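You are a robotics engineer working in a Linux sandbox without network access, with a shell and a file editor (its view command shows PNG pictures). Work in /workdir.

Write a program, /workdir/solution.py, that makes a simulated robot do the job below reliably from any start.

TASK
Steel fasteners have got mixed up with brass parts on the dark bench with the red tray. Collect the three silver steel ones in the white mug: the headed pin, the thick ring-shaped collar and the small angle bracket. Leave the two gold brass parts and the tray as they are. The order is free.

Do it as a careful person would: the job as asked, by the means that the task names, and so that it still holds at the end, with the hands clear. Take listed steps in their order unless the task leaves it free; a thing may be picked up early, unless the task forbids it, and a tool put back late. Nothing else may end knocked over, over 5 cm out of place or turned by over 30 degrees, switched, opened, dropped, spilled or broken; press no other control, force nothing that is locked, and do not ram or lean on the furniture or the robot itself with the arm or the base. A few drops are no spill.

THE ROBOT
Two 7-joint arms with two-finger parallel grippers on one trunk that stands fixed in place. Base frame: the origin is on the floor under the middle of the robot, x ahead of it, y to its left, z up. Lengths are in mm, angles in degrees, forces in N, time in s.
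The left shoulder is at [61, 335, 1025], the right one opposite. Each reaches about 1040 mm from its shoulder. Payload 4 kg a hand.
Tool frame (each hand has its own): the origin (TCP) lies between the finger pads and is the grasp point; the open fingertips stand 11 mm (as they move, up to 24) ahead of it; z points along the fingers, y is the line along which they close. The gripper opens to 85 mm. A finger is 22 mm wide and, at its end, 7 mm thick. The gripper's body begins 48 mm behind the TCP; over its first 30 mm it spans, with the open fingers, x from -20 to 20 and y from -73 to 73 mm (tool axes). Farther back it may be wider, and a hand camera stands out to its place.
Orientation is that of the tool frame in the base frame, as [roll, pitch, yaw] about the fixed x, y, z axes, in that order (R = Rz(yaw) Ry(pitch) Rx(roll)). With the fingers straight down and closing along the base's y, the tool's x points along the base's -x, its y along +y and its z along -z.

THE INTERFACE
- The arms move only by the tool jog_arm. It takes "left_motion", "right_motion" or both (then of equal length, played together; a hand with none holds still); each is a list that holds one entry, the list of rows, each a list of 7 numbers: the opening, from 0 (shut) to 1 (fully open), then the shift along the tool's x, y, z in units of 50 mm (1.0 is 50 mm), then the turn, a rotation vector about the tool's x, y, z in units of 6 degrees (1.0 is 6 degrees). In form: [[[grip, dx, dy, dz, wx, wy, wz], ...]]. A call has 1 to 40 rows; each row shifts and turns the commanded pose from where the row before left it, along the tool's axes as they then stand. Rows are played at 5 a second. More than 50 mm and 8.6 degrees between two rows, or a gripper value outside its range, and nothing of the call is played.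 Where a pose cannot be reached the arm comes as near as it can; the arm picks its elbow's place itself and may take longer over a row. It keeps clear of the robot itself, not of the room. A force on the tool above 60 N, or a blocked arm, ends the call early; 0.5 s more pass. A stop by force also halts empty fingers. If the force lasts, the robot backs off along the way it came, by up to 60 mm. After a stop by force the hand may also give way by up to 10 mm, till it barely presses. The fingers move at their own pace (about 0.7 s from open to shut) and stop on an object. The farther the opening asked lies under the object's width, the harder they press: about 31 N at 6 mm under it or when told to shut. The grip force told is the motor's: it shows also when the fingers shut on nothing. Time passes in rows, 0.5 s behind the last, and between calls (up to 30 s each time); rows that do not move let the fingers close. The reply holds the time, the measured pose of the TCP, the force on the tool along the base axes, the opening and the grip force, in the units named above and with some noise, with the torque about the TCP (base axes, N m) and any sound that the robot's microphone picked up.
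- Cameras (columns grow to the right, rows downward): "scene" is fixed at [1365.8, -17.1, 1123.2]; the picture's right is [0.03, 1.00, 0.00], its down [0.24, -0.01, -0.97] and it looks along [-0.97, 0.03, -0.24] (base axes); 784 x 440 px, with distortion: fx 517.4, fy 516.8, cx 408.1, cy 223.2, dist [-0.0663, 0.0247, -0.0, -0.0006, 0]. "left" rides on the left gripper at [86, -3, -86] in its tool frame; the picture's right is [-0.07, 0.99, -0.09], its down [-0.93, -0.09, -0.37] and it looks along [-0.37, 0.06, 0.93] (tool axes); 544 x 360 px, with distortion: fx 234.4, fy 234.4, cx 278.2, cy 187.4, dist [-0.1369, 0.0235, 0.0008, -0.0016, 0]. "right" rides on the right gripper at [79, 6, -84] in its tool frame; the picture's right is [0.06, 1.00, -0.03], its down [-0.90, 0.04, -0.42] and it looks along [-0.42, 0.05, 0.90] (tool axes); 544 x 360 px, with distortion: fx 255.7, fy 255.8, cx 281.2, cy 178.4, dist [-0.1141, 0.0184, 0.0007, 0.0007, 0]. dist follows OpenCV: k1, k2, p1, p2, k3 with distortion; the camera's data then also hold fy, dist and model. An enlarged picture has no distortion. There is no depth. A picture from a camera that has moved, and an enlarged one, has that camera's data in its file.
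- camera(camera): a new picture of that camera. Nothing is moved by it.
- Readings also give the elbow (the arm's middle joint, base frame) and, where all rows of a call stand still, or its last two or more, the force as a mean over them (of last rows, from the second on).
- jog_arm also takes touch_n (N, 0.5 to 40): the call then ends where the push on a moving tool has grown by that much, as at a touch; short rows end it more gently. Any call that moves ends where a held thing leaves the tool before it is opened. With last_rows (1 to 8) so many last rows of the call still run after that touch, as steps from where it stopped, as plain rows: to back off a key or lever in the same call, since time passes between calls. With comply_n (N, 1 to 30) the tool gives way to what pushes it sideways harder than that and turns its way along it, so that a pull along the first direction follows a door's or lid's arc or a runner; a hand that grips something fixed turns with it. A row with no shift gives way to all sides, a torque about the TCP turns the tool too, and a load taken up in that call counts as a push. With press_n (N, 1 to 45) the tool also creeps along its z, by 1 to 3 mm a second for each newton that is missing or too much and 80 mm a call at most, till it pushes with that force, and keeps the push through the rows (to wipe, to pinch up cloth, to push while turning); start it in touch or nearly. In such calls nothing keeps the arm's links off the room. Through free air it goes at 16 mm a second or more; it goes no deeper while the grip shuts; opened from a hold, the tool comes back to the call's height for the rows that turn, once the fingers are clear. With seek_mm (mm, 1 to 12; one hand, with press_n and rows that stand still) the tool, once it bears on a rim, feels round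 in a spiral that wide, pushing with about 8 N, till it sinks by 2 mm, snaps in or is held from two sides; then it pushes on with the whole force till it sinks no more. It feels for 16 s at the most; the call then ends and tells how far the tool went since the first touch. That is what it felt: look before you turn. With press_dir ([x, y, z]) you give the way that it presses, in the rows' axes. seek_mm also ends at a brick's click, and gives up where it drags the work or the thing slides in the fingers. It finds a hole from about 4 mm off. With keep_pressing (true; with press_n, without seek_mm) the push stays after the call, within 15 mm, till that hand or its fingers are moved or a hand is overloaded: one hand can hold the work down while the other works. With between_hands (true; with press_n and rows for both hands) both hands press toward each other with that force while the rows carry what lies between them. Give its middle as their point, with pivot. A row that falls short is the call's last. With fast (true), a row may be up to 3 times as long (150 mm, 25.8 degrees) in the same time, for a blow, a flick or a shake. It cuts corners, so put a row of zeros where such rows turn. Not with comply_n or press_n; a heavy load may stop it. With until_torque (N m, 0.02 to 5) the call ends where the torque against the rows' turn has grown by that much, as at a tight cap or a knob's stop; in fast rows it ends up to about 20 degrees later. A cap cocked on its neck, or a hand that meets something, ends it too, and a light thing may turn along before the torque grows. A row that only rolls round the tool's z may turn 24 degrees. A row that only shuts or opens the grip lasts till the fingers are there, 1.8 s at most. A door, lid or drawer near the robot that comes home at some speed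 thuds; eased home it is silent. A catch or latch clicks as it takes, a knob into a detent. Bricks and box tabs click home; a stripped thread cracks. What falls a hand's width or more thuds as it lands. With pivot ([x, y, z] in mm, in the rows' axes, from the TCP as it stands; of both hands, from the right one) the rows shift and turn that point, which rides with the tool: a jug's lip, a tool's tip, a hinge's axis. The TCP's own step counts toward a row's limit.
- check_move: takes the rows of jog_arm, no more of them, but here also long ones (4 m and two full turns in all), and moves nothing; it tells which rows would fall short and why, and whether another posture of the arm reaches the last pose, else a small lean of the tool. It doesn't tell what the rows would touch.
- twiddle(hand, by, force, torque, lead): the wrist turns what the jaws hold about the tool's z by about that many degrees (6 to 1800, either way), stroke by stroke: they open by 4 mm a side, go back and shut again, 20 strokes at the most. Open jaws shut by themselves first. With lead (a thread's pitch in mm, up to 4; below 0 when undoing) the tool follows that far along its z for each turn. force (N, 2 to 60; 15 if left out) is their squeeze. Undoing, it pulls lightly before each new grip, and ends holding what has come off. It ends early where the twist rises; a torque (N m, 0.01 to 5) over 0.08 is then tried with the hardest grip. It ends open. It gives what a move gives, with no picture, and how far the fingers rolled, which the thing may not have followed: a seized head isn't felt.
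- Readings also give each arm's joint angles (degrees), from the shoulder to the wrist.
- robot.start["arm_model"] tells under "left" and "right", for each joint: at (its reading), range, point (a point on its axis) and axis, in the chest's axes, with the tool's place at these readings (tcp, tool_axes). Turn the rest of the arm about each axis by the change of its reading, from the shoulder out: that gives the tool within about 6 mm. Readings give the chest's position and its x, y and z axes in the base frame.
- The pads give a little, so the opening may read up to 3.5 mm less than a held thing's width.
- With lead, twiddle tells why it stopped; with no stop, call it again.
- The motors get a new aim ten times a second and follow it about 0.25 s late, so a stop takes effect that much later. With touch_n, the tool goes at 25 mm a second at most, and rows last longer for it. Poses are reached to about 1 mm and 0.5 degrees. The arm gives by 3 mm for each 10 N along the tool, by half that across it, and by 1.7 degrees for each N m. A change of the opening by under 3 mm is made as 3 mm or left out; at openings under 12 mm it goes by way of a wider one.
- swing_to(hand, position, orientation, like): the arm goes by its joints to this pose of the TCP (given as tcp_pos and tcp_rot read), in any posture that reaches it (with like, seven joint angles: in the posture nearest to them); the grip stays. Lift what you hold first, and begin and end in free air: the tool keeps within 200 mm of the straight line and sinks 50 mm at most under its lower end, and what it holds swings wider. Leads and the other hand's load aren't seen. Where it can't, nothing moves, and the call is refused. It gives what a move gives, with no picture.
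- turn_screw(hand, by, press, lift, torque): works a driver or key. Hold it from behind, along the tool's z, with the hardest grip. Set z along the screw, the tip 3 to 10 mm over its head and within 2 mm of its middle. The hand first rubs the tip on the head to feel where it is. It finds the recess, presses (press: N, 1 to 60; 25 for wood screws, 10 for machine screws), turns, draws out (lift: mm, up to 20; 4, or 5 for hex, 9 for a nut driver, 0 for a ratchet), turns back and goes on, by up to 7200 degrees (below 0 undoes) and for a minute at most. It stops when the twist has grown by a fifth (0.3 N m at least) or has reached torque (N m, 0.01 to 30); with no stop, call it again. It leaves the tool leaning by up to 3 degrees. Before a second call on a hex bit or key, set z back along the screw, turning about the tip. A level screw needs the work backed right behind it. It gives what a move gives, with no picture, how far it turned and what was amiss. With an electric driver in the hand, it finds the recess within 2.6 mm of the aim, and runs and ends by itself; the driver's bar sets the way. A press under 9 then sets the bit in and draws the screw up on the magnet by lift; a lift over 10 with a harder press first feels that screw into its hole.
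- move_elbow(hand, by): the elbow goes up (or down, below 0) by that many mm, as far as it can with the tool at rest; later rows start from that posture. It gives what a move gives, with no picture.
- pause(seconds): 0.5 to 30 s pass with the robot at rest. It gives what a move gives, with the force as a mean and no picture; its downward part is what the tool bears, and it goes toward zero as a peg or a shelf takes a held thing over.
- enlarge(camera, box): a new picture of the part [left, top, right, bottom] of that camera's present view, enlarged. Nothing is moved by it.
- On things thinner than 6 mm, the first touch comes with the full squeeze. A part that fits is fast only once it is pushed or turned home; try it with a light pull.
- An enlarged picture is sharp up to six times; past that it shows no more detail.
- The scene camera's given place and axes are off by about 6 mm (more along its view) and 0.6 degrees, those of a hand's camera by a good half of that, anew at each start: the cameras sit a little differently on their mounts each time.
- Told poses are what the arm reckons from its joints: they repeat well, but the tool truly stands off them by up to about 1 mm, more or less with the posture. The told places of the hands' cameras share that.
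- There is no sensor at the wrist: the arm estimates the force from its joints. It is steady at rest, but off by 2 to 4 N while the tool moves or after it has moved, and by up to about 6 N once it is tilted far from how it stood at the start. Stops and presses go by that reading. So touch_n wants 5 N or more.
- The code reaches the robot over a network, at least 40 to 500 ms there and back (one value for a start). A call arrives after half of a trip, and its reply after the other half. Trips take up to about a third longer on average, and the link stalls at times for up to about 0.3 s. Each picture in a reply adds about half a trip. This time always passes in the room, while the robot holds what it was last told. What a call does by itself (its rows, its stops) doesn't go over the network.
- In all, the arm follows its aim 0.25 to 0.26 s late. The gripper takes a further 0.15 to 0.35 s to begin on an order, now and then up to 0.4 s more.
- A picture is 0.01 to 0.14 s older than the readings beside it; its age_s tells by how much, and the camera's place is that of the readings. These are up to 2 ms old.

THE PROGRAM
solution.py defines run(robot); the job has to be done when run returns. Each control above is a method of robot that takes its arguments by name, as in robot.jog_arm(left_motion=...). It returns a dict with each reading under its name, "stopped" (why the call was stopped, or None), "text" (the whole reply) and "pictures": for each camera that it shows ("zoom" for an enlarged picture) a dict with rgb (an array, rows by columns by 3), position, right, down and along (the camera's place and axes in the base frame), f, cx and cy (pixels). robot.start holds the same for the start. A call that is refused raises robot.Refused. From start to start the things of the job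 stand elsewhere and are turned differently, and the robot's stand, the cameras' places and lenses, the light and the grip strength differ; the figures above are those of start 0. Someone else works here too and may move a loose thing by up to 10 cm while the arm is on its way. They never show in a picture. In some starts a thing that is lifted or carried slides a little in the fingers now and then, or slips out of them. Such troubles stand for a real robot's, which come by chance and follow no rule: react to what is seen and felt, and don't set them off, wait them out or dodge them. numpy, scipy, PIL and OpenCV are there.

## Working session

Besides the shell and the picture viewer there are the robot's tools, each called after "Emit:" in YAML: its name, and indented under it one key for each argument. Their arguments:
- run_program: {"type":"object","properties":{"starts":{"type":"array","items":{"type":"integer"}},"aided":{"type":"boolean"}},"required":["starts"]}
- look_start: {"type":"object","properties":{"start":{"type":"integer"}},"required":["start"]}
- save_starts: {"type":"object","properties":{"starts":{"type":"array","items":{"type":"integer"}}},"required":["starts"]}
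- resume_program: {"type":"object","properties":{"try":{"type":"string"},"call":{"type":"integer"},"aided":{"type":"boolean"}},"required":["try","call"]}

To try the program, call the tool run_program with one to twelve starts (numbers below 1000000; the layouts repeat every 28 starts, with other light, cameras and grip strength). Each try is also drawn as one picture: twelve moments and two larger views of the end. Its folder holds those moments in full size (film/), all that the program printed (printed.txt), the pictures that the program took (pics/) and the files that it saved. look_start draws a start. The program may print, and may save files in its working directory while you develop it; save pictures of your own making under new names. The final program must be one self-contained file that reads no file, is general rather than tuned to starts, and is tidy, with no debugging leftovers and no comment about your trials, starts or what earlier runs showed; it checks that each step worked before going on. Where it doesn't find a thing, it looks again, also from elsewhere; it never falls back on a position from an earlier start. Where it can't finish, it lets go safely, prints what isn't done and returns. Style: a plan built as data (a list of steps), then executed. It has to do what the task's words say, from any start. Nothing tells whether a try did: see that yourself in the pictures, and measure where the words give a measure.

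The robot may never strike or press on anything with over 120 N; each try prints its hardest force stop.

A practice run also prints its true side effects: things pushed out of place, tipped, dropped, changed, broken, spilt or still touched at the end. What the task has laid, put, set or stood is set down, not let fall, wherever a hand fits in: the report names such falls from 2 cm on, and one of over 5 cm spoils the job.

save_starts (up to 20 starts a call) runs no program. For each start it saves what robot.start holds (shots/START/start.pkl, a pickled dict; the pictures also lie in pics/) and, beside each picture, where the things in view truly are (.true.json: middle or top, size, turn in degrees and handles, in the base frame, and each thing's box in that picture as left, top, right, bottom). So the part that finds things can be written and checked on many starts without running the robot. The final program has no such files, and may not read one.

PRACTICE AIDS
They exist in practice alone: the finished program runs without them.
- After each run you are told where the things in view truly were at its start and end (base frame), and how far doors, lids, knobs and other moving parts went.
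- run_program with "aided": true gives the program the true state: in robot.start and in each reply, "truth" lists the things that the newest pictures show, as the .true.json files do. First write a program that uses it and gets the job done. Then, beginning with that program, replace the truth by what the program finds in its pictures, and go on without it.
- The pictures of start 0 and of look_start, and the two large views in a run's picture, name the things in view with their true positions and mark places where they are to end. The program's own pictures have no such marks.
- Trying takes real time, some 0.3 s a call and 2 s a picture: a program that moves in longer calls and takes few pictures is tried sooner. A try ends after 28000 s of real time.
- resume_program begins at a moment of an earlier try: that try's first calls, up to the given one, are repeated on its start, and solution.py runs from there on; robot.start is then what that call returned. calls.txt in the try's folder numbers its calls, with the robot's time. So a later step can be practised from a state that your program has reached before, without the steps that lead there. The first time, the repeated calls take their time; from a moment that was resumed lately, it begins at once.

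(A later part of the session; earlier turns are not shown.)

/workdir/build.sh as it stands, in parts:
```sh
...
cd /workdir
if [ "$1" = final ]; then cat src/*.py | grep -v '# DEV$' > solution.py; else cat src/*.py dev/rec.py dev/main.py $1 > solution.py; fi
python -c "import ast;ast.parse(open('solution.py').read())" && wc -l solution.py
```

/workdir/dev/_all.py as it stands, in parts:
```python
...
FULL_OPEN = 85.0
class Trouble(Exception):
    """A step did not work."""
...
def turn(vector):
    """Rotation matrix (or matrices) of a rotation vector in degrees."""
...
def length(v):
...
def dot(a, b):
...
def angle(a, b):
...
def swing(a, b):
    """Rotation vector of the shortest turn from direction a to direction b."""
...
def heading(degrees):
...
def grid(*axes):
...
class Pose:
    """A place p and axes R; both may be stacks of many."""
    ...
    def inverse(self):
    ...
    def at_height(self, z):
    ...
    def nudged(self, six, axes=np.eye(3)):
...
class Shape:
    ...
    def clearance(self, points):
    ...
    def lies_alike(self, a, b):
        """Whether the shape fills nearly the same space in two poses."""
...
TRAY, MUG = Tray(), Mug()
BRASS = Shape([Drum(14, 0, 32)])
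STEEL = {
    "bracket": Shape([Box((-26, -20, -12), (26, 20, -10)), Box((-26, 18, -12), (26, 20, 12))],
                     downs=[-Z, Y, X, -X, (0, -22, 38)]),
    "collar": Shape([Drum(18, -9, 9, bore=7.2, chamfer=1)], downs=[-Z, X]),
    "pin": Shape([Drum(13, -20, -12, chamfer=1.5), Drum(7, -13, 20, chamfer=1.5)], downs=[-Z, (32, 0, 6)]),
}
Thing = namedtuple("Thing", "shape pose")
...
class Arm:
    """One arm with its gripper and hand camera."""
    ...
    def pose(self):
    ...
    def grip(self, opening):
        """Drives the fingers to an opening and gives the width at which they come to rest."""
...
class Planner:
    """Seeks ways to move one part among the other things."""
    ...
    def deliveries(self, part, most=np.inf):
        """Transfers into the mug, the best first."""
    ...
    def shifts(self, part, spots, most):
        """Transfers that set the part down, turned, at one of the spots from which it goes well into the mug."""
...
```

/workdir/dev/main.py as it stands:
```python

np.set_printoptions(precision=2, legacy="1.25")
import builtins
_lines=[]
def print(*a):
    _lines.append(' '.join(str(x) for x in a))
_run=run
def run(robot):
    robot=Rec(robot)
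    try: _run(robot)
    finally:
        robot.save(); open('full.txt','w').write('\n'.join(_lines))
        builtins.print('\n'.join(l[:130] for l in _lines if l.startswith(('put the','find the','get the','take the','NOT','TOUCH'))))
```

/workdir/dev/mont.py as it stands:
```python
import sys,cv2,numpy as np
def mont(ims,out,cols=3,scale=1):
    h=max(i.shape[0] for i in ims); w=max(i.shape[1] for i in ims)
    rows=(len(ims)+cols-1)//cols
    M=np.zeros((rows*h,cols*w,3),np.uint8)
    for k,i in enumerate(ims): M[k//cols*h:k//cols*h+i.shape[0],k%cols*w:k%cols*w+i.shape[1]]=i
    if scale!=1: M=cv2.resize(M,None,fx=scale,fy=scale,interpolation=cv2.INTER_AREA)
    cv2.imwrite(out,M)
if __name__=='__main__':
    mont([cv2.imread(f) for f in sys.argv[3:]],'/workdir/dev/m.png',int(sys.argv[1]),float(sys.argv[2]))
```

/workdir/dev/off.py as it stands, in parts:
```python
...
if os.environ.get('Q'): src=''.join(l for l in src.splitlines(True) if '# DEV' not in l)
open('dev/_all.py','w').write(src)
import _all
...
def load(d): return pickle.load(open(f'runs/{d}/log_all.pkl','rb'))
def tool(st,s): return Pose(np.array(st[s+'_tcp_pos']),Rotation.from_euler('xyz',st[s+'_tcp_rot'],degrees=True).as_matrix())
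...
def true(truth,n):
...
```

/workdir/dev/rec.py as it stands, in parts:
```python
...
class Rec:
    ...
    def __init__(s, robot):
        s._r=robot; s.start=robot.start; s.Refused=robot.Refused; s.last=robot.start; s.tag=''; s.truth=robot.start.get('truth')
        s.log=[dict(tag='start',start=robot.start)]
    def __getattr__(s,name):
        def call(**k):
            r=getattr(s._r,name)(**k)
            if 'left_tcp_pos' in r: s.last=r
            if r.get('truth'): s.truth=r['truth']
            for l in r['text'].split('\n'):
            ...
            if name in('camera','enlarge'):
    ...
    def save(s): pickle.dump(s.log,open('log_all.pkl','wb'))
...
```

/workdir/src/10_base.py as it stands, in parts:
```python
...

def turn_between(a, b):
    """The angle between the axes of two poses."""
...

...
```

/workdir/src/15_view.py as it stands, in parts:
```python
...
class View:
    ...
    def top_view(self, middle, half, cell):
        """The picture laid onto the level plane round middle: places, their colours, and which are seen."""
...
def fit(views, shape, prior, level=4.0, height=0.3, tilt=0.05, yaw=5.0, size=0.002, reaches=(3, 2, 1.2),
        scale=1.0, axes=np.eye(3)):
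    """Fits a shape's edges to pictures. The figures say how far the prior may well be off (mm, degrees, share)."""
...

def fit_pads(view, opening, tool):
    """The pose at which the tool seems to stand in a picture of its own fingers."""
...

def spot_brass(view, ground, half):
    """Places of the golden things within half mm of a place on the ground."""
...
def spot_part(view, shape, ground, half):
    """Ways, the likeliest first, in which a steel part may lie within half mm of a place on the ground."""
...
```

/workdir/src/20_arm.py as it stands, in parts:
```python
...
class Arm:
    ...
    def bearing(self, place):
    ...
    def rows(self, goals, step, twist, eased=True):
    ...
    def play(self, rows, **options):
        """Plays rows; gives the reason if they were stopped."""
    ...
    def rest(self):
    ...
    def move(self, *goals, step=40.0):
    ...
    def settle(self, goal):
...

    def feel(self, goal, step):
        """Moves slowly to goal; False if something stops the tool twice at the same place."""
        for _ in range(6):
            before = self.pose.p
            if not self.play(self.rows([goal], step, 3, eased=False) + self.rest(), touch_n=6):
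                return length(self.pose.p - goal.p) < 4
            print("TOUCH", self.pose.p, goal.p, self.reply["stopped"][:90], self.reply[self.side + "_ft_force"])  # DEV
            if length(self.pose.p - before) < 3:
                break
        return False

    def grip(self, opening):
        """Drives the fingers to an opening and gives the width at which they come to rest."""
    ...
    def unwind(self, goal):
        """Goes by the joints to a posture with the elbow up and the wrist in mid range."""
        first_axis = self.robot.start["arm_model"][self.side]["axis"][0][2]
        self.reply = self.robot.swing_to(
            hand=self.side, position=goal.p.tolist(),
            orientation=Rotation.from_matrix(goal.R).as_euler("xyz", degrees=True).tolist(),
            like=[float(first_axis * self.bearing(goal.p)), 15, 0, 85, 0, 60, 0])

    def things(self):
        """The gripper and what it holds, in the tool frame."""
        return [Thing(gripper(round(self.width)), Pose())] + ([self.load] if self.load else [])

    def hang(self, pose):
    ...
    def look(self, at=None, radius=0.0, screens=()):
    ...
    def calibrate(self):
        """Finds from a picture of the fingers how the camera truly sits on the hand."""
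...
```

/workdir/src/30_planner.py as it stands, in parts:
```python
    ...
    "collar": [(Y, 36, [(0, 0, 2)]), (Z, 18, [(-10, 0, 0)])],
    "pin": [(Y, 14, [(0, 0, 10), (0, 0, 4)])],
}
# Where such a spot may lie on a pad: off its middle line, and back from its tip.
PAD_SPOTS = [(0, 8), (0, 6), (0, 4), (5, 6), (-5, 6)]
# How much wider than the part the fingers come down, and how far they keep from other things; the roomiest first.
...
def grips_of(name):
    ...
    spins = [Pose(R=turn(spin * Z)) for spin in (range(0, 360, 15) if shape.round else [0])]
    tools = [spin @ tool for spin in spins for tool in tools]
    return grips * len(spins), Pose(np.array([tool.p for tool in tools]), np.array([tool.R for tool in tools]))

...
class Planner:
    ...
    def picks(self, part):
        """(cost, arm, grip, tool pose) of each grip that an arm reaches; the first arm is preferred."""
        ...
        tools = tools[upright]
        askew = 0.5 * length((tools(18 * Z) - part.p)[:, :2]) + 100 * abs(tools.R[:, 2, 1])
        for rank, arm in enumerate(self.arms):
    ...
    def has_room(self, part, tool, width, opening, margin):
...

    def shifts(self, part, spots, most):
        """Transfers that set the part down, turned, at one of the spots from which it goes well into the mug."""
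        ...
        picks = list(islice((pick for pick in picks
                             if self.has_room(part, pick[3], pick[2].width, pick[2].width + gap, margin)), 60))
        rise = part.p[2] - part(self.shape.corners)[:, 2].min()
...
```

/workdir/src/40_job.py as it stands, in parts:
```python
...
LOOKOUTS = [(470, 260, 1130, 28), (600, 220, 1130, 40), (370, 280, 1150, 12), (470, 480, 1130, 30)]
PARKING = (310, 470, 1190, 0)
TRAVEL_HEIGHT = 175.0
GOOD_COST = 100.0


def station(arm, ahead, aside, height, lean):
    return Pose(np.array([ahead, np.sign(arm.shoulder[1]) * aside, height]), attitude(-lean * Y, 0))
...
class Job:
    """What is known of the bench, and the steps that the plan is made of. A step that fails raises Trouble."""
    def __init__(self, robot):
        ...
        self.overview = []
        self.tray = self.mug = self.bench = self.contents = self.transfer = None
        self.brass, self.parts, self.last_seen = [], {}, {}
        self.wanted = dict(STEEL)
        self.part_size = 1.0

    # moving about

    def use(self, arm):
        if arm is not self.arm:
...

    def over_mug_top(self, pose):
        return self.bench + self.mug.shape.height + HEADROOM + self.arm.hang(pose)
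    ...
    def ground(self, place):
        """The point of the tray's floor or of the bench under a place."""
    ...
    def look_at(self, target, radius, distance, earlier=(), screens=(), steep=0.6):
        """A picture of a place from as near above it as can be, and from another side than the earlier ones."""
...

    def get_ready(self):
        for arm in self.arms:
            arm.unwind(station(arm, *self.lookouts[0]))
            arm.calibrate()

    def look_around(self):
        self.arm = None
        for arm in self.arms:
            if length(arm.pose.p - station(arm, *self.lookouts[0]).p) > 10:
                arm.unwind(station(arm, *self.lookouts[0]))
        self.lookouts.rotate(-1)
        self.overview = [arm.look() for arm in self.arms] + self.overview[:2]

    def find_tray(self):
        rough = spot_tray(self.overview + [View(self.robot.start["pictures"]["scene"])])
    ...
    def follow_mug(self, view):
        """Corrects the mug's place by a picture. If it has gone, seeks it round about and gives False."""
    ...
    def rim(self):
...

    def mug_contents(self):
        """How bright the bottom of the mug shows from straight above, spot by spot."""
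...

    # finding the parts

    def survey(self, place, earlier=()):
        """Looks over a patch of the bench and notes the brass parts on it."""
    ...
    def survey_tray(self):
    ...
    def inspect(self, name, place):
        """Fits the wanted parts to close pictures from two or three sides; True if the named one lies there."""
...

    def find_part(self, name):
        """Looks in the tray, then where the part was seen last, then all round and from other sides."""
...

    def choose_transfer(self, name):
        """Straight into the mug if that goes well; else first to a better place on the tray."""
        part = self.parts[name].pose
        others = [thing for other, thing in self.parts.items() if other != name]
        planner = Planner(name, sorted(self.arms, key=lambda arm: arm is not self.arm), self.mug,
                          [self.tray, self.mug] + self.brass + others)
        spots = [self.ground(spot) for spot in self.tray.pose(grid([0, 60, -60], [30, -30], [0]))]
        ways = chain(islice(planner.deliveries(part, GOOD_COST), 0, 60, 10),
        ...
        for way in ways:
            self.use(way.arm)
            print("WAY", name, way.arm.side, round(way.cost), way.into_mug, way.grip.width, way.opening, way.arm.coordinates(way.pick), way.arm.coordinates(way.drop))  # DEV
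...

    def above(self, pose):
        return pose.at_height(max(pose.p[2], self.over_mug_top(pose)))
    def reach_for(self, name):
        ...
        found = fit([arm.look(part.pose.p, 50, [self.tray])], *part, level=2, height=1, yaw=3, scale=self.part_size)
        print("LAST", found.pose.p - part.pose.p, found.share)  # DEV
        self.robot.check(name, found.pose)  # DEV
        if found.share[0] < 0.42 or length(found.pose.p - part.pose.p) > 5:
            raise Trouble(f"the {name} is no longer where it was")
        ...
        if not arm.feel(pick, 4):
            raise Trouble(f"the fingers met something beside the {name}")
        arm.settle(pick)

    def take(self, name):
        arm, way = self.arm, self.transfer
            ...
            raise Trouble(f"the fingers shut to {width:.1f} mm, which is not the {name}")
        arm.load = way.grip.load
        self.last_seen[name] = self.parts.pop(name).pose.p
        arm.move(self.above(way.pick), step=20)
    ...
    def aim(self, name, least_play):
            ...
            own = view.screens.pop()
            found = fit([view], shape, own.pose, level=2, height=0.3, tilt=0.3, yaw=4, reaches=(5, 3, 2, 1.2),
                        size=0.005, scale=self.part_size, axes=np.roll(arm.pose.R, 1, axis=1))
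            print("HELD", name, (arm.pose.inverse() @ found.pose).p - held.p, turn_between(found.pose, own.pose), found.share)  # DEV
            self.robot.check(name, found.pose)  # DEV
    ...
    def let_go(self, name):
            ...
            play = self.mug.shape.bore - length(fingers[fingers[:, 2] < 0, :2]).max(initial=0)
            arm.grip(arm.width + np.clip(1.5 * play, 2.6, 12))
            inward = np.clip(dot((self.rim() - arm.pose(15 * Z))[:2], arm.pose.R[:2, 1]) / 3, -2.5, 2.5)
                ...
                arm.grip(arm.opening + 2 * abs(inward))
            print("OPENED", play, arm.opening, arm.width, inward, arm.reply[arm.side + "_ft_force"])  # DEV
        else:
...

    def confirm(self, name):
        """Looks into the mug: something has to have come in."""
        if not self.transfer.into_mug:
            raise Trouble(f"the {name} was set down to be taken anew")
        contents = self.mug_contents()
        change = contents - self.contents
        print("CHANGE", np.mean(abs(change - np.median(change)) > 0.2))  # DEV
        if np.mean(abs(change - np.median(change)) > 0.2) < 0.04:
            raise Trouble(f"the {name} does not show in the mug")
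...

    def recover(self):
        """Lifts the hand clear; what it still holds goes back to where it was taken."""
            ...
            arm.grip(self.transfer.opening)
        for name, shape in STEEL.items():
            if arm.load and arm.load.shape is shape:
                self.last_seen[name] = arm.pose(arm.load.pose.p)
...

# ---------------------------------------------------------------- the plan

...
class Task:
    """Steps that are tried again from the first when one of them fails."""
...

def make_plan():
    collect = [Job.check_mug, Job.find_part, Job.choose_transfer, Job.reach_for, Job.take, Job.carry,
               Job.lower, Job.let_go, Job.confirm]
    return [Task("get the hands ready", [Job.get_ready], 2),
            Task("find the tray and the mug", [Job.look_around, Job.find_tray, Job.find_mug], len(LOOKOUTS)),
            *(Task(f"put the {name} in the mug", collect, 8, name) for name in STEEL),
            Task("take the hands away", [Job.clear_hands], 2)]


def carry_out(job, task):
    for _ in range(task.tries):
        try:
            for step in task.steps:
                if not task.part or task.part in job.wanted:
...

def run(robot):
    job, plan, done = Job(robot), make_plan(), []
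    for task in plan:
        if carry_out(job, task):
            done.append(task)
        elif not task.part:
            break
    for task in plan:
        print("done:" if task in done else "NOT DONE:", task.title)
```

```bash
cd /workdir && cat > dev/t14.py <<'E'
from off import *
from collections import Counter
class R0:
    def __init__(s,st): s.start=st
rng=np.random.default_rng(0); C=Counter()
for s in map(int,sys.argv[1:]):
    tr=sum([json.load(open(f))['things'] for f in glob.glob(f'shots/{s}/pics/*.true.json')],[])
    pin=true(tr,'pin'); mugp=true(tr,'mug')
    tray=pin@Pose(np.array([0,30,-24.])); st=pickle.load(open(f'shots/{s}/start.pkl','rb'))
    arms=sorted([Arm(R0(st),x) for x in('left','right')],key=lambda a:length(a.shoulder-mugp.p))
    th=[Thing(TRAY,tray),Thing(MUG,mugp),Thing(BRASS,tray@Pose(np.array([-80,-45,4.]))),Thing(BRASS,tray@Pose(np.array([85,-45,4.])))]
    for n,home in (('bracket',(80,30,4)),('collar',(-80,30,4)),('pin',(0,-30,4))):
      for k,down in enumerate(STEEL[n].downs):
        for _ in range(10 if k==0 else 3):
            while 1:
                yaw=rng.uniform(-25,25) if k==0 else rng.uniform(0,360)
                loc=Pose(home+rng.uniform(20,100)*heading(rng.uniform(0,360))+Z*(STEEL[n].corners@down).max(),turn(yaw*Z)@turn(swing(down,-Z))); p=tray@loc
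                sk=p(STEEL[n].skin); sk[:,2]=tray.p[2]+25
                if np.all(abs(loc.p[:2])<[126,86]) and min(o.clearance(a.inverse()(sk)) for o,a in th)>.5: break
            t0=time.time(); P=Planner(n,arms,th[1],th); w=next(P.deliveries(p,100),None); r='direct'
            if w is None:
                w=next(P.shifts(p,tray(grid([0,60,-60],[30,-30],[4])),90),None); r='relay'
            if w is None: w=next(P.deliveries(p),None); r='poor'
            if w is None: r='NONE'
            C[n,k,r]+=1
            if r in('NONE','poor'): print(s,n,k,loc.p.round(),round(yaw),r,w and (round(w.cost),w.grip.width),'%.1fs'%(time.time()-t0))
print(sorted(C.items()))
E
Q=1 python dev/t14.py 1 8 > /tmp/a.txt & Q=1 python dev/t14.py 3 14 > /tmp/b.txt; wait; cat /tmp/a.txt /tmp/b.txt
```

```text
1 bracket 4 [-6. -5.  5.] 142 poor (104, 52) 1.4s
1 bracket 4 [45. 24.  5.] 208 poor (113, 52) 0.4s
1 bracket 4 [83. 10.  5.] 206 poor (122, 52) 0.4s
8 bracket 4 [15. 18.  5.] 130 poor (105, 52) 0.4s
8 bracket 4 [44. -6.  5.] 201 poor (106, 52) 0.4s
8 bracket 4 [ 27. -14.   5.] 196 poor (106, 52) 0.4s
[(('bracket', 0, 'direct'), 18), (('bracket', 0, 'relay'), 2), (('bracket', 1, 'direct'), 6), (('bracket', 2, 'direct'), 6), (('bracket', 3, 'direct'), 6), (('bracket', 4, 'poor'), 6), (('collar', 0, 'direct'), 20), (('collar', 1, 'direct'), 6), (('pin', 0, 'direct'), 20), (('pin', 1, 'direct'), 6)]
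3 bracket 0 [43. 60. 16.] 5 NONE None 0.3s
3 bracket 1 [ 21. -22.  24.] 15 NONE None 0.0s
3 bracket 4 [-6. -5.  5.] 142 poor (107, 52) 0.9s
3 bracket 4 [45. 24.  5.] 208 poor (118, 52) 0.2s
3 bracket 4 [83. 10.  5.] 206 poor (122, 52) 0.2s
3 collar 0 [-91. -14.  13.] 9 NONE None 0.4s
3 collar 0 [-49. -62.  13.] -16 NONE None 0.2s
3 pin 1 [-36. -33.  15.] 340 NONE None 0.0s
3 pin 1 [ 25. -52.  15.] 9 NONE None 0.0s
3 pin 1 [11. 34. 15.] 284 NONE None 0.1s
14 bracket 0 [ 44. -48.  16.] -2 NONE None 0.1s
14 bracket 4 [15. 18.  5.] 130 poor (105, 52) 0.5s
14 bracket 4 [44. -6.  5.] 201 poor (113, 52) 0.3s
14 bracket 4 [ 27. -14.   5.] 196 poor (117, 52) 0.3s
14 pin 1 [10. 26. 15.] 189 NONE None 1.7s
14 pin 1 [ 0. -1. 15.] 272 NONE None 0.1s
14 pin 1 [32. 47. 15.] 217 NONE None 1.1s
[(('bracket', 0, 'NONE'), 2), (('bracket', 0, 'direct'), 14), (('bracket', 0, 'relay'), 4), (('bracket', 1, 'NONE'), 1), (('bracket', 1, 'direct'), 5), (('bracket', 2, 'direct'), 6), (('bracket', 3, 'direct'), 5), (('bracket', 3, 'relay'), 1), (('bracket', 4, 'poor'), 6), (('collar', 0, 'NONE'), 2), (('collar', 0, 'direct'), 14), (('collar', 0, 'relay'), 4), (('collar', 1, 'direct'), 6), (('pin', 0, 'direct'), 19), (('pin', 0, 'relay'), 1), (('pin', 1, 'NONE'), 6)]
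```

```bash
cd /workdir && python - <<'E'
s=open('src/30_planner.py').read()
s=s.replace('''"pin": [(Y, 14, [(0, 0, 10), (0, 0, 4)])],''','''"pin": [(Y, 14, [(0, 0, 10), (0, 0, 3), (0, 0, -5)]), (Z, 40, [(-4, 0, 0)])],''')
s=s.replace("PAD_SPOTS = [(0, 8), (0, 6), (0, 4), (5, 6), (-5, 6)]","PAD_SPOTS = [(0, 8), (0, 6), (0, 4), (5, 6), (-5, 6), (7, 3.5), (-7, 3.5)]")
s=s.replace('''    tools = [spin @ tool for spin in spins for tool in tools]
    return grips * len(spins), Pose(np.array([tool.p for tool in tools]), np.array([tool.R for tool in tools]))''','''    cants = [Pose(18 * Z, turn(cant * X)) @ Pose(-(18 + abs(cant) / 4) * Z) for cant in (0, 7, -7)]
    tools = stacked(tools)
    return grips * len(spins) * len(cants), stacked([spin @ tools @ cant for spin in spins for cant in cants])''')
s=s.replace("+ 100 * abs(tools.R[:, 2, 1])","+ 150 * abs(tools.R[:, 2, 1])")
s=s.replace("if self.has_room(part, pick[3], pick[2].width, pick[2].width + gap, margin)), 60))","if self.has_room(part, pick[3], pick[2].width, pick[2].width + gap, margin)), 200))")
open('src/30_planner.py','w').write(s)
s=open('src/10_base.py').read()
s=s.replace('''def turn_between''','''def stacked(poses):
    return Pose(np.reshape([pose.p for pose in poses], (-1, 3)), np.reshape([pose.R for pose in poses], (-1, 3, 3)))


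def turn_between''')
open('src/10_base.py','w').write(s)
s=open('dev/t14.py').read()
s=s.replace("grid([0,60,-60],[30,-30],[4])","grid([0,40,-40,80],[40,0,-40],[4])")
s=s.replace("            if w is None: r='NONE'","            if w is None: w=next(P.shifts(p,tray(grid([0,40,-40,80],[40,0,-40],[4])),1e9),None); r='relay2'\n            if w is None: r='NONE'")
s=s.replace("if r in('NONE','poor'): print(","if r in('NONE',) or time.time()-t0>15: print(len(list(P.picks(p))),")
open('dev/t14.py','w').write(s)
E
Q=1 python dev/t14.py 13 8 > /tmp/a.txt & Q=1 python dev/t14.py 3 14 > /tmp/b.txt; wait; cat /tmp/a.txt /tmp/b.txt
```

```text
2328 13 collar 0 [-49. -62.  13.] -16 NONE None 1.7s
[(('bracket', 0, 'direct'), 18), (('bracket', 0, 'relay'), 2), (('bracket', 1, 'direct'), 6), (('bracket', 2, 'direct'), 6), (('bracket', 3, 'direct'), 6), (('bracket', 4, 'poor'), 6), (('collar', 0, 'NONE'), 1), (('collar', 0, 'direct'), 18), (('collar', 0, 'relay'), 1), (('collar', 1, 'direct'), 6), (('pin', 0, 'direct'), 20), (('pin', 1, 'direct'), 5), (('pin', 1, 'relay'), 1)]Traceback (most recent call last):
  File "/workdir/dev/t14.py", line 1, in <module>
    from off import *
  File "/workdir/dev/off.py", line 9, in <module>
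    np.set_printoptions(precision=2, suppress=True, linewidth=170)
    ^^
NameError: name 'np' is not defined
```

```bash
cd /workdir && python - <<'E'
s=open('dev/off.py').read()
s=s.replace("open('dev/_all.py','w').write(src)","open(f'/tmp/_a{os.getpid()}','w').write(src); os.system(f'cp /tmp/_a{os.getpid()} dev/_t{os.getpid()} && mv dev/_t{os.getpid()} dev/_all.py')")
open('dev/off.py','w').write(s)
E
Q=1 python dev/t14.py 3 0 > /tmp/a.txt & Q=1 python dev/t14.py 14 11 > /tmp/b.txt; wait; cat /tmp/a.txt /tmp/b.txt
```

```text
1020 3 collar 0 [-49. -62.  13.] -16 NONE None 1.0s
[(('bracket', 0, 'direct'), 18), (('bracket', 0, 'relay'), 2), (('bracket', 1, 'direct'), 6), (('bracket', 2, 'direct'), 6), (('bracket', 3, 'direct'), 6), (('bracket', 4, 'poor'), 6), (('collar', 0, 'NONE'), 1), (('collar', 0, 'direct'), 15), (('collar', 0, 'relay'), 4), (('collar', 1, 'direct'), 6), (('pin', 0, 'direct'), 20), (('pin', 1, 'direct'), 4), (('pin', 1, 'relay'), 2)]
2122 14 collar 0 [-49. -62.  13.] -16 NONE None 1.3s
[(('bracket', 0, 'direct'), 17), (('bracket', 0, 'relay'), 3), (('bracket', 1, 'direct'), 6), (('bracket', 2, 'direct'), 6), (('bracket', 3, 'direct'), 6), (('bracket', 4, 'poor'), 6), (('collar', 0, 'NONE'), 1), (('collar', 0, 'direct'), 18), (('collar', 0, 'relay'), 1), (('collar', 1, 'direct'), 6), (('pin', 0, 'direct'), 20), (('pin', 1, 'direct'), 5), (('pin', 1, 'relay'), 1)]
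```

```bash
cd /workdir && python - <<'E'
s=open('src/15_view.py').read()
s=s.replace('''def spot_brass(''','''def mug_bottom(view, mug):
    """How strong the edges are in the bottom of the mug, spot by spot."""
    places, colours, _ = view.top_view(mug.p + 15 * Z, 32, 0.5)
    shade = np.log(cv2.GaussianBlur(colours.mean(axis=-1), (0, 0), 1.2) + 15)
    return np.hypot(*np.gradient(shade, 0.5)) * (length((places - mug.p)[..., :2]) < 31)


def has_new_edges(now, before):
    return np.count_nonzero(now > 1.5 * cv2.dilate(before, None, iterations=3) + 0.025) > 140


def spot_brass(''')
s=s.replace('''def fit_pads(''','''def best_fit(views, shape, priors, **give):
    """The best of the fits from several priors; the first one stands unless another is clearly better."""
    first, *others = (fit(views, shape, prior, **give) for prior in priors)
    return max([first] + [other for other in others if other.score > 1.1 * first.score + 5], key=lambda one: one.score)


def fit_pads(''')
open('src/15_view.py','w').write(s)

s=open('src/20_arm.py').read()
a=s.index('    def feel(self'); b=s.index('    def grip(self')
s=s[:a]+'''    def feel(self, goal, step):
        """Moves slowly towards goal, till something stops the tool twice at one place. Tells if it got there."""
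        for _ in range(6):
            before = self.pose.p
            stopped = self.play(self.rows([goal], step, 3, eased=False) + self.rest(), touch_n=6)
            if stopped: print("TOUCH", self.pose.p, goal.p - self.pose.p, self.reply[self.side + "_ft_force"])  # DEV
            if not stopped or length(self.pose.p - before) < 3 or length(self.pose.p - goal.p) < 3:
                break
        return length(self.pose.p - goal.p) < 3.5

'''+s[b:]
s=s.replace('''        self.reply = self.robot.swing_to(
            hand=self.side, position=goal.p.tolist(),
            orientation=Rotation.from_matrix(goal.R).as_euler("xyz", degrees=True).tolist(),
            like=[float(first_axis * self.bearing(goal.p)), 15, 0, 85, 0, 60, 0])
''','''        try:
            self.reply = self.robot.swing_to(
                hand=self.side, position=goal.p.tolist(),
                orientation=Rotation.from_matrix(goal.R).as_euler("xyz", degrees=True).tolist(),
                like=[float(first_axis * self.bearing(goal.p)), 15, 0, 85, 0, 60, 0])
        except self.robot.Refused:
            print("TOUCH unwind refused")  # DEV
            self.move(goal)
''')
open('src/20_arm.py','w').write(s)

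s=open('src/30_planner.py').read()
s=s.replace("""        askew = 0.5 * length((tools(18 * Z) - part.p)[:, :2]) + 150 * abs(tools.R[:, 2, 1])""","""        askew = (0.5 * length((tools(18 * Z) - part.p)[:, :2]) + 150 * abs(tools.R[:, 2, 1])
                 + 0.1 * angle(tools.R[..., 2], -Z))""")
open('src/30_planner.py','w').write(s)

s=open('src/40_job.py').read()
def sub(a,b,new):
    global s
    i=s.index(a); j=s.index(b,i) if b else len(s); s=s[:i]+new+s[j:]
sub('    def use(self','    def over_mug_top','''    def withdraw(self, arm, to):
        """Brings a hand straight up and then to one of its stations."""
        goal = station(arm, *to)
        if self.bench and arm.pose.p[2] < self.bench + SWING_HEIGHT:
            arm.play(arm.rows([arm.pose.at_height(self.bench + SWING_HEIGHT)], 20, 8))
        if length(arm.pose.p - goal.p) > 10 or turn_between(arm.pose, goal) > 5:
            arm.unwind(goal)

    def use(self, arm):
        for other in self.arms:
            if other is not arm:
                self.withdraw(other, PARKING)
        self.arm = arm

''')
s=s.replace("TRAVEL_HEIGHT = 175.0","VIEW_HEIGHT, SWING_HEIGHT = 175.0, 240.0").replace("TRAVEL_HEIGHT","VIEW_HEIGHT")
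sub('    def get_ready','    def find_tray','''    def get_ready(self):
        for arm in self.arms:
            self.withdraw(arm, self.lookouts[0])
            arm.calibrate()

    def look_around(self):
        for arm in self.arms:
            self.withdraw(arm, self.lookouts[0])
        self.lookouts.rotate(-1)
        self.overview = [arm.look() for arm in self.arms] + self.overview[:2]

''')
sub('    def mug_contents','    # finding the parts','''    def look_into_mug(self):
        for _ in range(3):
            view = self.look_at(self.rim(), 60, 200, steep=3.0)
            if self.follow_mug(view):
                return mug_bottom(view, self.mug.pose)
        raise Trouble("the mug does not stay put")

    def is_in_mug(self, place):
        return length((place - self.rim())[:2]) < self.mug.shape.bore and place[2] < self.rim()[2]

''')
sub('    def find_part','    def choose_transfer','''    def seek(self, name, view, place, refuted):
        """Inspects the spots in a survey that look like the part; True if it lies at one of them."""
        for score, pose in islice(spot_part(view, STEEL[name], self.ground(place), 170), 5):
            print("GUESS", name, round(score), pose.p)  # DEV
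            if score > 20 and all(length(pose.p - other) > 20 for other in refuted):
                refuted.append(pose.p)
                with suppress(Trouble):
                    if self.inspect(name, pose.p):
                        return True
        return False

    def find_part(self, name):
        """Looks in the tray, then where the part was seen last, then all round and from other sides."""
        self.survey_tray()
        if name in self.parts and self.inspect(name, self.parts.pop(name).pose.p):
            return
        middle = (self.tray.pose.p + self.mug.pose.p) / 2
        last = self.last_seen.get(name, middle)
        near = [(place, []) for place in (last, self.tray.pose.p, self.mug.pose.p)]
        around = [(place, []) for place in middle + 210 * heading(np.arange(30, 360, 60))]
        refuted = []
        for place, views in near if self.is_in_mug(last) else near * 2 + around:
            with suppress(Trouble):
                views.append(self.survey(place, views))
                if self.seek(name, views[-1], place, refuted):
                    return
        if not self.is_in_mug(last):
            raise Trouble(f"the {name} is nowhere in sight")
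        del self.wanted[name]

    def check_bench(self):
        """Looks over the tray and round the mug; a steel part that still lies there is wanted again."""
        left_out, self.wanted = set(self.wanted), dict(STEEL)
        for place in (self.tray.pose.p, self.mug.pose.p):
            with suppress(Trouble):
                view = self.survey(place)
                left_out |= {name for name in STEEL.keys() - left_out if self.seek(name, view, place, [])}
        self.wanted = {name: shape for name, shape in STEEL.items() if name in left_out}
        self.last_seen = {name: self.parts[name].pose.p for name in left_out & self.parts.keys()}

    # moving a part

    def check_mug(self, name):
        """Looks into the mug. If the part has been lifted since the last look and now shows there, it is in."""
        bottom = self.look_into_mug()
        if self.lifted == name and has_new_edges(bottom, self.bottom):
            del self.wanted[name]
        self.bottom, self.lifted = bottom, None

''')
s=s.replace("self.bench = self.contents = self.transfer = None","self.bench = self.bottom = self.transfer = self.lifted = None")
s=s.replace("        self.part_size = 1.0\n","        self.part_size = 1.0\n        self.failed_picks = []\n")
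sub('        spots = [self.ground(spot) for spot in self.tray','            self.use(way.arm)','''        spots = [self.ground(spot) for spot in self.tray.pose(grid([0, 40, -40, 80], [40, 0, -40], [0]))]
        choices = (planner.deliveries(part, GOOD_COST), planner.shifts(part, spots, GOOD_COST - 10),
                   planner.deliveries(part), planner.shifts(part, spots))
        for way in chain.from_iterable(islice(filter(self.is_untried, ways), 8) for ways in choices):
            self.failed_picks.append(way.pick)
''')
s=s.replace('''    def above(self, pose):''','''    def is_untried(self, way):
        return all(length(way.pick.p - pick.p) > 5 or turn_between(way.pick, pick) > 12 for pick in self.failed_picks)

    def above(self, pose):''')
sub('        part = self.parts[name]\n        found','        print("LAST"','''        part = self.parts[name]
        view = arm.look(part.pose.p, 50, [self.tray])
        others = [pose for _, pose in islice(spot_part(view, part.shape, self.ground(part.pose.p), 30), 3)]
        found = best_fit([view], part.shape, [part.pose] + others, level=2, height=1, yaw=3, scale=self.part_size)
''')
s=s.replace("or length(found.pose.p - part.pose.p) > 5:","or not part.shape.lies_alike(found.pose, part.pose):")
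s=s.replace("""            raise Trouble(f"the fingers met something beside the {name}")
        arm.settle(pick)
""","""            raise Trouble(f"the fingers met something beside the {name}")
        if not arm.reply["stopped"]:
            arm.settle(pick)
""")
s=s.replace("        arm.load = way.grip.load\n","        self.failed_picks.clear()\n        arm.load, self.lifted = way.grip.load, name\n")
sub('            found = fit([view], shape, own.pose','            print("HELD"','''            slid = [own.pose.nudged(np.array([x, 0, z, 0, about, 0]), arm.pose.R) for x, z, about in SLIDES]
            found = best_fit([view], shape, slid, level=2, height=0.3, tilt=1, yaw=4, reaches=(5, 3, 2, 1.2),
                             size=0.005, scale=self.part_size, axes=np.roll(arm.pose.R, 1, axis=1))
''')
s=s.replace("GOOD_COST = 100.0\n","""GOOD_COST = 100.0
# How a part may have slid in the fingers: along the tool's x and z, and about its y.
SLIDES = [(0, 0, 0), (8, 0, 0), (-8, 0, 0), (0, 8, 0), (0, 3, 20), (0, 3, -20)]
""")
sub('            arm.grip(arm.width + np.clip','            print("OPENED"','''            arm.grip(arm.width + np.clip(1.5 * play, 2.6, 8))
            inward = np.clip(dot((self.rim() - arm.pose(15 * Z))[:2], arm.pose.R[:2, 1]) / 3, -2.5, 2.5)
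            for _ in range(2 if abs(inward) > 1.5 else 0):
                arm.feel(arm.pose @ Pose(inward * Y), 1.5)
                arm.grip(arm.opening + 2 * abs(inward))
            if arm.width < arm.opening - 1:
                print("TOUCH jam", arm.width, arm.opening)  # DEV
                arm.grip(arm.width - 3)
''')
sub('    def confirm','    def recover','''    def confirm(self, name):
        if not self.transfer.into_mug:
            raise Trouble(f"the {name} was set down to be taken anew")
        self.check_mug(name)
        if name in self.wanted:
            raise Trouble(f"the {name} does not show in the mug")

''')
sub('        for name, shape in STEEL.items():\n            if arm.load','# ---------------------------------------------------------------- the plan','''        if arm.load:
            self.last_seen[self.lifted], arm.load = arm.pose(arm.load.pose.p), None
        self.withdraw(arm, LOOKOUTS[0])
        arm.grip(FULL_OPEN)

    def clear_hands(self):
        self.use(None)


''')
sub('def make_plan','def carry_out','''def make_plan():
    steps = [Job.check_mug, Job.find_part, Job.choose_transfer, Job.reach_for, Job.take, Job.carry,
             Job.lower, Job.let_go, Job.confirm]
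    collect = [Task(f"put the {name} in the mug", steps, 6, name) for name in STEEL]
    return [Task("get the hands ready", [Job.get_ready], 2),
            Task("find the tray and the mug", [Job.look_around, Job.find_tray, Job.find_mug], len(LOOKOUTS)),
            *collect,
            Task("check the bench", [Job.check_bench], 1),
            *collect,
            Task("take the hands away", [Job.clear_hands], 2)]


''')
sub('def run(robot)','','''def run(robot):
    job = Job(robot)
    for task in make_plan():
        if not carry_out(job, task) and not task.part:
            print("Not done:", task.title)
            break
    for name in job.wanted:
        print(f"Not done: the {name} is not in the mug")
    if not job.wanted:
        print("The pin, the collar and the bracket are in the mug.")
''')
open('src/40_job.py','w').write(s)
s=open('src/30_planner.py').read()
s=s.replace("def shifts(self, part, spots, most):","def shifts(self, part, spots, most=np.inf):")
open('src/30_planner.py','w').write(s)
s=open('dev/main.py').read()
s=s.replace("'NOT','TOUCH'","'Not','TOUCH','check the','DEV','CHECK'").replace("        robot.save();","        print('DEV elbow out %.0f low %.0f'%(robot.out,robot.low),'pics',len(robot.log)); robot.save();")
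open('dev/main.py','w').write(s)
s=open('dev/rec.py').read()
s=s.replace("s.tag='';","s.tag=''; s.out=0; s.low=2000;").replace("if 'left_tcp_pos' in r: s.last=r","if 'left_tcp_pos' in r: s.last=r; s.out=max(s.out,r['left_elbow'][1],-r['right_elbow'][1]); s.low=min(s.low,r['left_elbow'][2],r['right_elbow'][2])")
open('dev/rec.py','w').write(s)
E
./build.sh; df -h /workdir | tail -1
```

```text
1491 solution.py
/dev/vda        252G  2.2G   79G   3% /
```

Emit:
run_program:
  starts: [0,1,11,13,15,9]
  aided: true

```text
start 0: the program ran to its end; ended at 345 s after 156 calls; force stops 0; side effects: none; picture: runs/013_start0/film.png
truly, at the start (base frame, mm): steel collar middle [703.0, -159.0, 760.0], turned 90.0 degrees; lathe mug top [759.0, 147.0, 754.0], turned 63.0 degrees; headed pin middle [762.0, -79.0, 771.0], turned 90.0 degrees; angle bracket middle [702.0, 1.0, 763.0], turned 90.0 degrees; piercing punch middle [367.0, -200.0, 866.0], turned 128.0 degrees; piercing punch middle [331.0, -266.0, 866.0], turned -128.0 degrees; piercing punch middle [278.0, -117.0, 866.0], turned 82.0 degrees; piercing punch middle [340.0, 279.0, 866.0], turned 70.0 degrees; piercing punch middle [304.0, 188.0, 866.0], turned 97.0 degrees; piercing punch middle [309.0, -49.0, 866.0], turned 40.0 degrees; piercing punch middle [366.0, -434.0, 866.0], turned 135.0 degrees; piercing punch middle [355.0, 27.0, 866.0], turned -133.0 degrees; piercing punch middle [322.0, 386.0, 866.0], turned 88.0 degrees
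truly, at the end (base frame, mm): steel collar middle [746.0, 155.0, 771.0], turned 112.0 degrees; lathe mug top [758.0, 148.0, 754.0], turned 61.0 degrees; headed pin middle [773.0, 144.0, 797.0], turned 93.0 degrees; angle bracket middle [758.0, 148.0, 779.0], turned -32.0 degrees; piercing punch middle [366.0, -434.0, 866.0], turned 135.0 degrees; piercing punch middle [322.0, 386.0, 866.0], turned 88.0 degrees; piercing punch middle [340.0, 279.0, 866.0], turned 70.0 degrees; piercing punch middle [331.0, -266.0, 866.0], turned -128.0 degrees; piercing punch middle [367.0, -200.0, 866.0], turned 128.0 degrees; piercing punch middle [304.0, 188.0, 866.0], turned 97.0 degrees
DEV elbow out 424 low 1196 pics 36

start 1: the program ran to its end; ended at 285 s after 147 calls; force stops 0; side effects: none; picture: runs/013_start1/film.png
truly, at the start (base frame, mm): steel collar middle [471.0, 245.0, 755.0], turned -90.0 degrees; lathe mug top [497.0, -113.0, 749.0], turned 78.0 degrees; headed pin middle [411.0, 165.0, 766.0], turned -90.0 degrees; angle bracket middle [471.0, 85.0, 758.0], turned -90.0 degrees; brass bush middle [396.0, 245.0, 758.0], turned -90.0 degrees; red press tray middle [441.0, 165.0, 757.0], turned -90.0 degrees; mug middle [500.0, -95.0, 790.0], turned 78.0 degrees; hexagon spacer middle [396.0, 80.0, 761.0], turned -90.0 degrees; piercing punch middle [796.0, 234.0, 861.0], turned 125.0 degrees; piercing punch middle [811.0, 138.0, 861.0], turned -62.0 degrees; piercing punch middle [796.0, 66.0, 861.0], turned -87.0 degrees; piercing punch middle [807.0, -123.0, 861.0], turned 121.0 degrees
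truly, at the end (base frame, mm): steel collar middle [495.0, -112.0, 760.0], turned -153.0 degrees; lathe mug top [497.0, -113.0, 749.0], turned 78.0 degrees; headed pin middle [480.0, -117.0, 789.0], turned -125.0 degrees; angle bracket middle [498.0, -112.0, 761.0], turned -114.0 degrees
DEV elbow out 449 low 1203 pics 35

start 11: the program ran to its end; ended at 451 s after 247 calls; force stops 0; side effects: none; picture: runs/013_start11/film.png
truly, at the start (base frame, mm): steel collar middle [303.0, 213.0, 758.0], turned -88.0 degrees; lathe mug top [260.0, -142.0, 752.0], turned -51.0 degrees; headed pin middle [246.0, 132.0, 769.0], turned -88.0 degrees; angle bracket middle [308.0, 53.0, 761.0], turned -88.0 degrees; mug middle [271.0, -156.0, 793.0], turned -51.0 degrees; brass bush middle [228.0, 211.0, 761.0], turned -88.0 degrees; red press tray middle [276.0, 133.0, 760.0], turned -88.0 degrees; hexagon spacer middle [233.0, 46.0, 764.0], turned -88.0 degrees
truly, at the end (base frame, mm): steel collar middle [265.0, -139.0, 763.0], turned -91.0 degrees; lathe mug top [260.0, -143.0, 752.0], turned -50.0 degrees; headed pin middle [254.0, -147.0, 794.0], turned -124.0 degrees; angle bracket middle [260.0, -142.0, 764.0], turned -166.0 degrees; centre lathe two spindle lever middle [43.0, -808.0, 1092.0], turned to -0.0 degrees (shut 0.0, open 50.0)
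truly, parts that move: centre lathe two spindle lever turns from 0 (shut) to 50 (open) degrees: -0 at the start, -0 to -0 on the way, -0 at the end
find the tray and the mug: the white mug is not in sight
find the tray and the mug: the white mug is not in sight
put the pin in the mug: the pin is no longer where it was
put the pin in the mug: the right arm stopped in row 13 (right hand): the arm was blocked; the commanded pose is now the measured 
CHECK right hand would fall short: row 1, 2 (row 1: the arm would meet the other arm; short by 12.0 mm and 5.0 degrees; no clear p
CHECK right hand would fall short: row 2 (row 2: the arm would meet the other arm; short by 68.0 mm and 0.0 degrees; no clear post
CHECK right hand would fall short: row 2 (row 2: the arm would meet the other arm; short by 94.0 mm and 6.0 degrees; no clear post
CHECK right hand would fall short: row 2 (row 2: the arm would meet the other arm; short by 55.0 mm and 14.0 degrees; no clear pos
CHECK right hand would fall short: row 2 (row 2: the arm would meet the other arm; short by 77.0 mm and 19.0 degrees; no clear pos
CHECK right hand would fall short: row 2, 3 (row 2: the arm would meet the other arm; short by 16.0 mm and 4.0 degrees; no clear p
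CHECK right hand would fall short: row 1, 2 (row 1: the arm would meet the other arm; short by 17.0 mm and 2.0 degrees; no clear p
DEV elbow out 549 low 1207 pics 57

start 13: the program ran to its end; ended at 900 s after 470 calls; force stops 0; side effects: none; picture: runs/013_start13/film.png
truly, at the start (base frame, mm): steel collar middle [731.0, -170.0, 772.0], turned 88.0 degrees; lathe mug top [672.0, 142.0, 766.0], turned 112.0 degrees; headed pin middle [793.0, -92.0, 783.0], turned 88.0 degrees; angle bracket middle [735.0, -10.0, 775.0], turned 88.0 degrees; piercing punch middle [416.0, 182.0, 878.0], turned 39.0 degrees; piercing punch middle [393.0, 52.0, 878.0], turned -119.0 degrees; piercing punch middle [360.0, -139.0, 878.0], turned 36.0 degrees; piercing punch middle [390.0, 269.0, 878.0], turned 89.0 degrees; piercing punch middle [349.0, -253.0, 878.0], turned 130.0 degrees; piercing punch middle [391.0, -328.0, 878.0], turned -130.0 degrees; piercing punch middle [329.0, -15.0, 878.0], turned 47.0 degrees; piercing punch middle [308.0, 319.0, 878.0], turned 5.0 degrees; piercing punch middle [289.0, -418.0, 878.0], turned 123.0 degrees; mug middle [666.0, 159.0, 806.0], turned 112.0 degrees
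truly, at the end (base frame, mm): steel collar middle [682.0, 156.0, 785.0], turned 161.0 degrees; lathe mug top [674.0, 142.0, 766.0], turned 112.0 degrees; headed pin middle [837.0, -135.0, 773.0], turned 31.0 degrees; angle bracket middle [653.0, 133.0, 792.0], turned -82.0 degrees; piercing punch middle [289.0, -418.0, 878.0], turned 123.0 degrees; piercing punch middle [308.0, 319.0, 878.0], turned 5.0 degrees; piercing punch middle [391.0, -328.0, 878.0], turned -130.0 degrees; piercing punch middle [349.0, -253.0, 878.0], turned 130.0 degrees; piercing punch middle [390.0, 269.0, 878.0], turned 89.0 degrees; piercing punch middle [416.0, 182.0, 878.0], turned 39.0 degrees
put the bracket in the mug: it slipped out of the fingers
TOUCH [674.9 141.9 853.8] [ -1.1    0.08 -10.47] [0.2, 1.0, 1.8]
TOUCH [675.1 142.1 853.7] [ -1.3   -0.12 -10.37] [0.7, 1.3, 0.3]
put the pin in the mug: it slipped out of the fingers
TOUCH [677.9 142.1 864.6] [ -0.62  -0.6  -19.75] [0.9, 1.2, 1.1]
TOUCH [677.7 142.1 864.5] [ -0.42  -0.6  -19.65] [1.1, 0.8, 0.6]
TOUCH [678.  142.  865.1] [ -0.81  -0.49 -20.45] [-0.8, 1.5, 0.7]
TOUCH [678.2 141.5 865.2] [ -1.01   0.01 -20.55] [-0.4, 1.0, 0.8]
TOUCH [675.4 142.7 865.2] [ -1.45   0.09 -26.51] [-0.3, 0.6, 0.4]
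TOUCH [675.3 142.9 865.2] [ -1.35  -0.11 -26.51] [-0.5, 0.7, 0.9]
put the pin in the mug: the pin catches on the mug
put the pin in the mug: no way to take the pin
put the pin in the mug: no way to take the pin
put the pin in the mug: the fingers shut to 8.4 mm, which is not the pin
put the pin in the mug: no way to take the pin
put the pin in the mug: no way to take the pin
put the pin in the mug: no way to take the pin
put the pin in the mug: no way to take the pin
put the pin in the mug: no way to take the pin
put the pin in the mug: no way to take the pin
put the pin in the mug: no way to take the pin
Not done: the pin is not in the mug
DEV elbow out 413 low 1174 pics 110

start 15: the program ran to its end; ended at 286 s after 153 calls; force stops 0; side effects: none; picture: runs/013_start15/film.png
truly, at the start (base frame, mm): steel collar middle [533.0, 167.0, 758.0], turned -94.0 degrees; lathe mug top [453.0, -170.0, 752.0], turned 116.0 degrees; headed pin middle [467.0, 91.0, 769.0], turned -94.0 degrees; angle bracket middle [521.0, 7.0, 761.0], turned -94.0 degrees; brass bush middle [458.0, 172.0, 761.0], turned -94.0 degrees; red press tray middle [497.0, 89.0, 760.0], turned -94.0 degrees; mug middle [445.0, -154.0, 792.0], turned 116.0 degrees; hexagon spacer middle [446.0, 8.0, 764.0], turned -94.0 degrees; piercing punch middle [900.0, 223.0, 864.0], turned 29.0 degrees; piercing punch middle [864.0, 105.0, 864.0], turned -99.0 degrees
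truly, at the end (base frame, mm): steel collar middle [439.0, -165.0, 771.0], turned -161.0 degrees; lathe mug top [453.0, -171.0, 752.0], turned 116.0 degrees; headed pin middle [471.0, -166.0, 797.0], turned -113.0 degrees; angle bracket middle [454.0, -171.0, 764.0], turned -155.0 degrees
TOUCH [ 453.2 -170.4  833.8] [-0.24  0.15 -9.58] [0.5, -1.7, 0.7]
TOUCH [ 453.2 -170.3  833.8] [-0.24  0.05 -9.58] [0.6, -1.0, -0.7]
DEV elbow out 372 low 1218 pics 35

start 9: the program ran to its end; ended at 322 s after 182 calls; force stops 0; side effects: none; picture: runs/013_start9/film.png
truly, at the start (base frame, mm): steel collar middle [537.0, 110.0, 768.0], turned -94.0 degrees; lathe mug top [584.0, -174.0, 762.0], turned -1.0 degrees; headed pin middle [471.0, 35.0, 779.0], turned -94.0 degrees; angle bracket middle [525.0, -49.0, 771.0], turned -94.0 degrees; mug middle [602.0, -174.0, 802.0], turned -1.0 degrees; hexagon spacer middle [450.0, -49.0, 774.0], turned -94.0 degrees; brass bush middle [462.0, 116.0, 771.0], turned -94.0 degrees; red press tray middle [501.0, 33.0, 770.0], turned -94.0 degrees
truly, at the end (base frame, mm): steel collar middle [570.0, -170.0, 781.0], turned -118.0 degrees; lathe mug top [584.0, -174.0, 762.0], turned -1.0 degrees; headed pin middle [571.0, -189.0, 815.0], turned -120.0 degrees; angle bracket middle [585.0, -175.0, 774.0], turned -116.0 degrees
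put the bracket in the mug: the fingers shut to 0.0 mm, which is not the bracket
TOUCH [ 578.3 -175.   847.6] [-0.48  0.11 -7.14] [1.4, 0.1, 1.9]
TOUCH [ 578.4 -174.1  847.6] [-0.58 -0.79 -7.14] [2.1, -0.2, 1.1]
DEV elbow out 415 low 1252 pics 41
```

```bash
cd /workdir && f=runs/013_start11/full.txt; head -24 $f | cut -c1-150; echo ...; sed -n '/find_part pin/,/carry pin/p' $f | grep -v "BRASS\|rival\|MUGSEEN" | cut -c1-170 | head -60; echo == 9; sed -n '/choose_transfer bracket/,/carry bracket/p' runs/013_start9/full.txt | grep -v "BRASS\|rival\|MUGSEEN" | cut -c1-150
```

```text
-- 0 get_ready 
PADS left [0.96] [ 2.95 -1.38 -2.18]
PADS right [0.96] [ 1.72  0.1  -6.02]
-- 25 look_around 
-- 25 find_tray 
TRAY 0.982449119047113
TRAYFIT (array([276.14, 133.54, 743.11]), array([0.73, 0.9 ]), 0.9976101243120028)
-- 25 find_mug 
MUG? [651.14 -55.46 839.11] 0.87820596
MUGFIT [657.21 -60.22 742.22] [0.08 0.08] 1.0078157576404432
MUG? [ 660.14 -373.46  839.11] 0.76787776
MUG? [ 606.14 -283.46  839.11] 0.26617122
MUGFIT [ 604.32 -278.82  742.97] [0.12 0.03] 0.9991986241929534
MUG? [642.14 106.54 839.11] 0.5484925
MUGFIT [647.52 106.36 740.64] [0.01 0.03] 0.9867053778595821
find the tray and the mug: the white mug is not in sight
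-- 69 look_around 
-- 75 find_tray 
TRAY 0.9824491190471131
TRAYFIT (array([276.14, 133.54, 743.11]), array([0.  , 0.  , 0.73, 0.9 ]), 0.9976101243120028)
-- 75 find_mug 
MUG? [ 660.14 -373.46  839.11] 1.3426559
MUG? [ 606.14 -283.46  839.11] 0.26947987
MUGFIT [ 604.94 -278.72  742.65] [0.12 0.04] 0.9902142977048118
...
-- 287 find_part pin
SPOT pin 51 [246.18 132.11 769.45]
INSPECT pin 1 (83, array([0.83]), 0.99)
INSPECT pin 2 (96, array([0.84, 0.87]), 0.987)
   ERR pin [ 0.16 -0.33  1.19] yaw 88 tilt 0/0
-- 298 choose_transfer pin
WAY pin right 21 True 14 38 [246.16 131.66 796.98   0.01  -0.     0.    74.99] [ 255.38 -147.35  829.5    -4.5     5.36    0.     40.  ]
-- 298 reach_for pin
LAST [-0.03  0.22 -0.02] [0.01]
   ERR pin [-66.86  71.89   1.17] yaw 93 tilt 0/0
put the pin in the mug: the pin is no longer where it was
-- 319 check_mug pin
-- 323 find_part pin
SPOT pin 27 [312.45  58.18 769.45]
INSPECT pin 1 (71, array([0.97]), 0.989)
INSPECT pin 2 (85, array([0.96, 0.82]), 0.991)
   ERR pin [ 0.03 -1.42  0.47] yaw 93 tilt 0/0
-- 335 choose_transfer pin
WAY pin right 21 True 14 38 [313.02  58.58 796.26  -0.    -0.01   0.    60.01] [ 255.03 -148.61  829.49   -4.5     5.36    0.     40.  ]
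-- 335 reach_for pin
LAST [-0.09  0.25 -0.22] [0.83]
   ERR pin [-0.06 -1.18  0.26] yaw 93 tilt 0/0
-- 352 take pin
-- 358 carry pin
== 9
-- 55 choose_transfer bracket
WAY bracket right 65 True 2 26 [544.03 -44.06 794.7   -0.    -0.     0.    85.91] [ 587.37 -167.63  854.26  -14.    -24.25    0.     60.  ]
-- 55 reach_for bracket
LAST [-0.37  0.2  -0.35] [0.89]
   ERR bracket [-0.72  0.51  0.75] yaw 0 tilt 0/0
-- 72 take bracket
put the bracket in the mug: the fingers shut to 0.0 mm, which is not the bracket
-- 86 check_mug bracket
-- 90 find_part bracket
SPOT bracket 95 [528.47   4.15 761.26]
SPOT collar 101 [535.97 111.65 768.9 ]
SPOT pin 49 [469.72  35.4  779.9 ]
INSPECT bracket 1 (153, array([0.94]), 0.988)
INSPECT bracket 2 (179, array([0.93, 0.91]), 0.988)
   ERR bracket [-0.42  0.85  1.47] yaw 0 tilt 0/0
-- 103 choose_transfer bracket
WAY bracket right 65 True 2 26 [546.93   7.63 795.07  -0.     0.     0.    86.34] [ 587.43 -167.64  854.4   -14.    -24.25    0.     60.  ]
-- 103 reach_for bracket
LAST [ 0.24  0.27 -0.62] [0.89]
   ERR bracket [-0.17  1.12  0.84] yaw 1 tilt 0/0
-- 119 take bracket
-- 125 carry bracket
```

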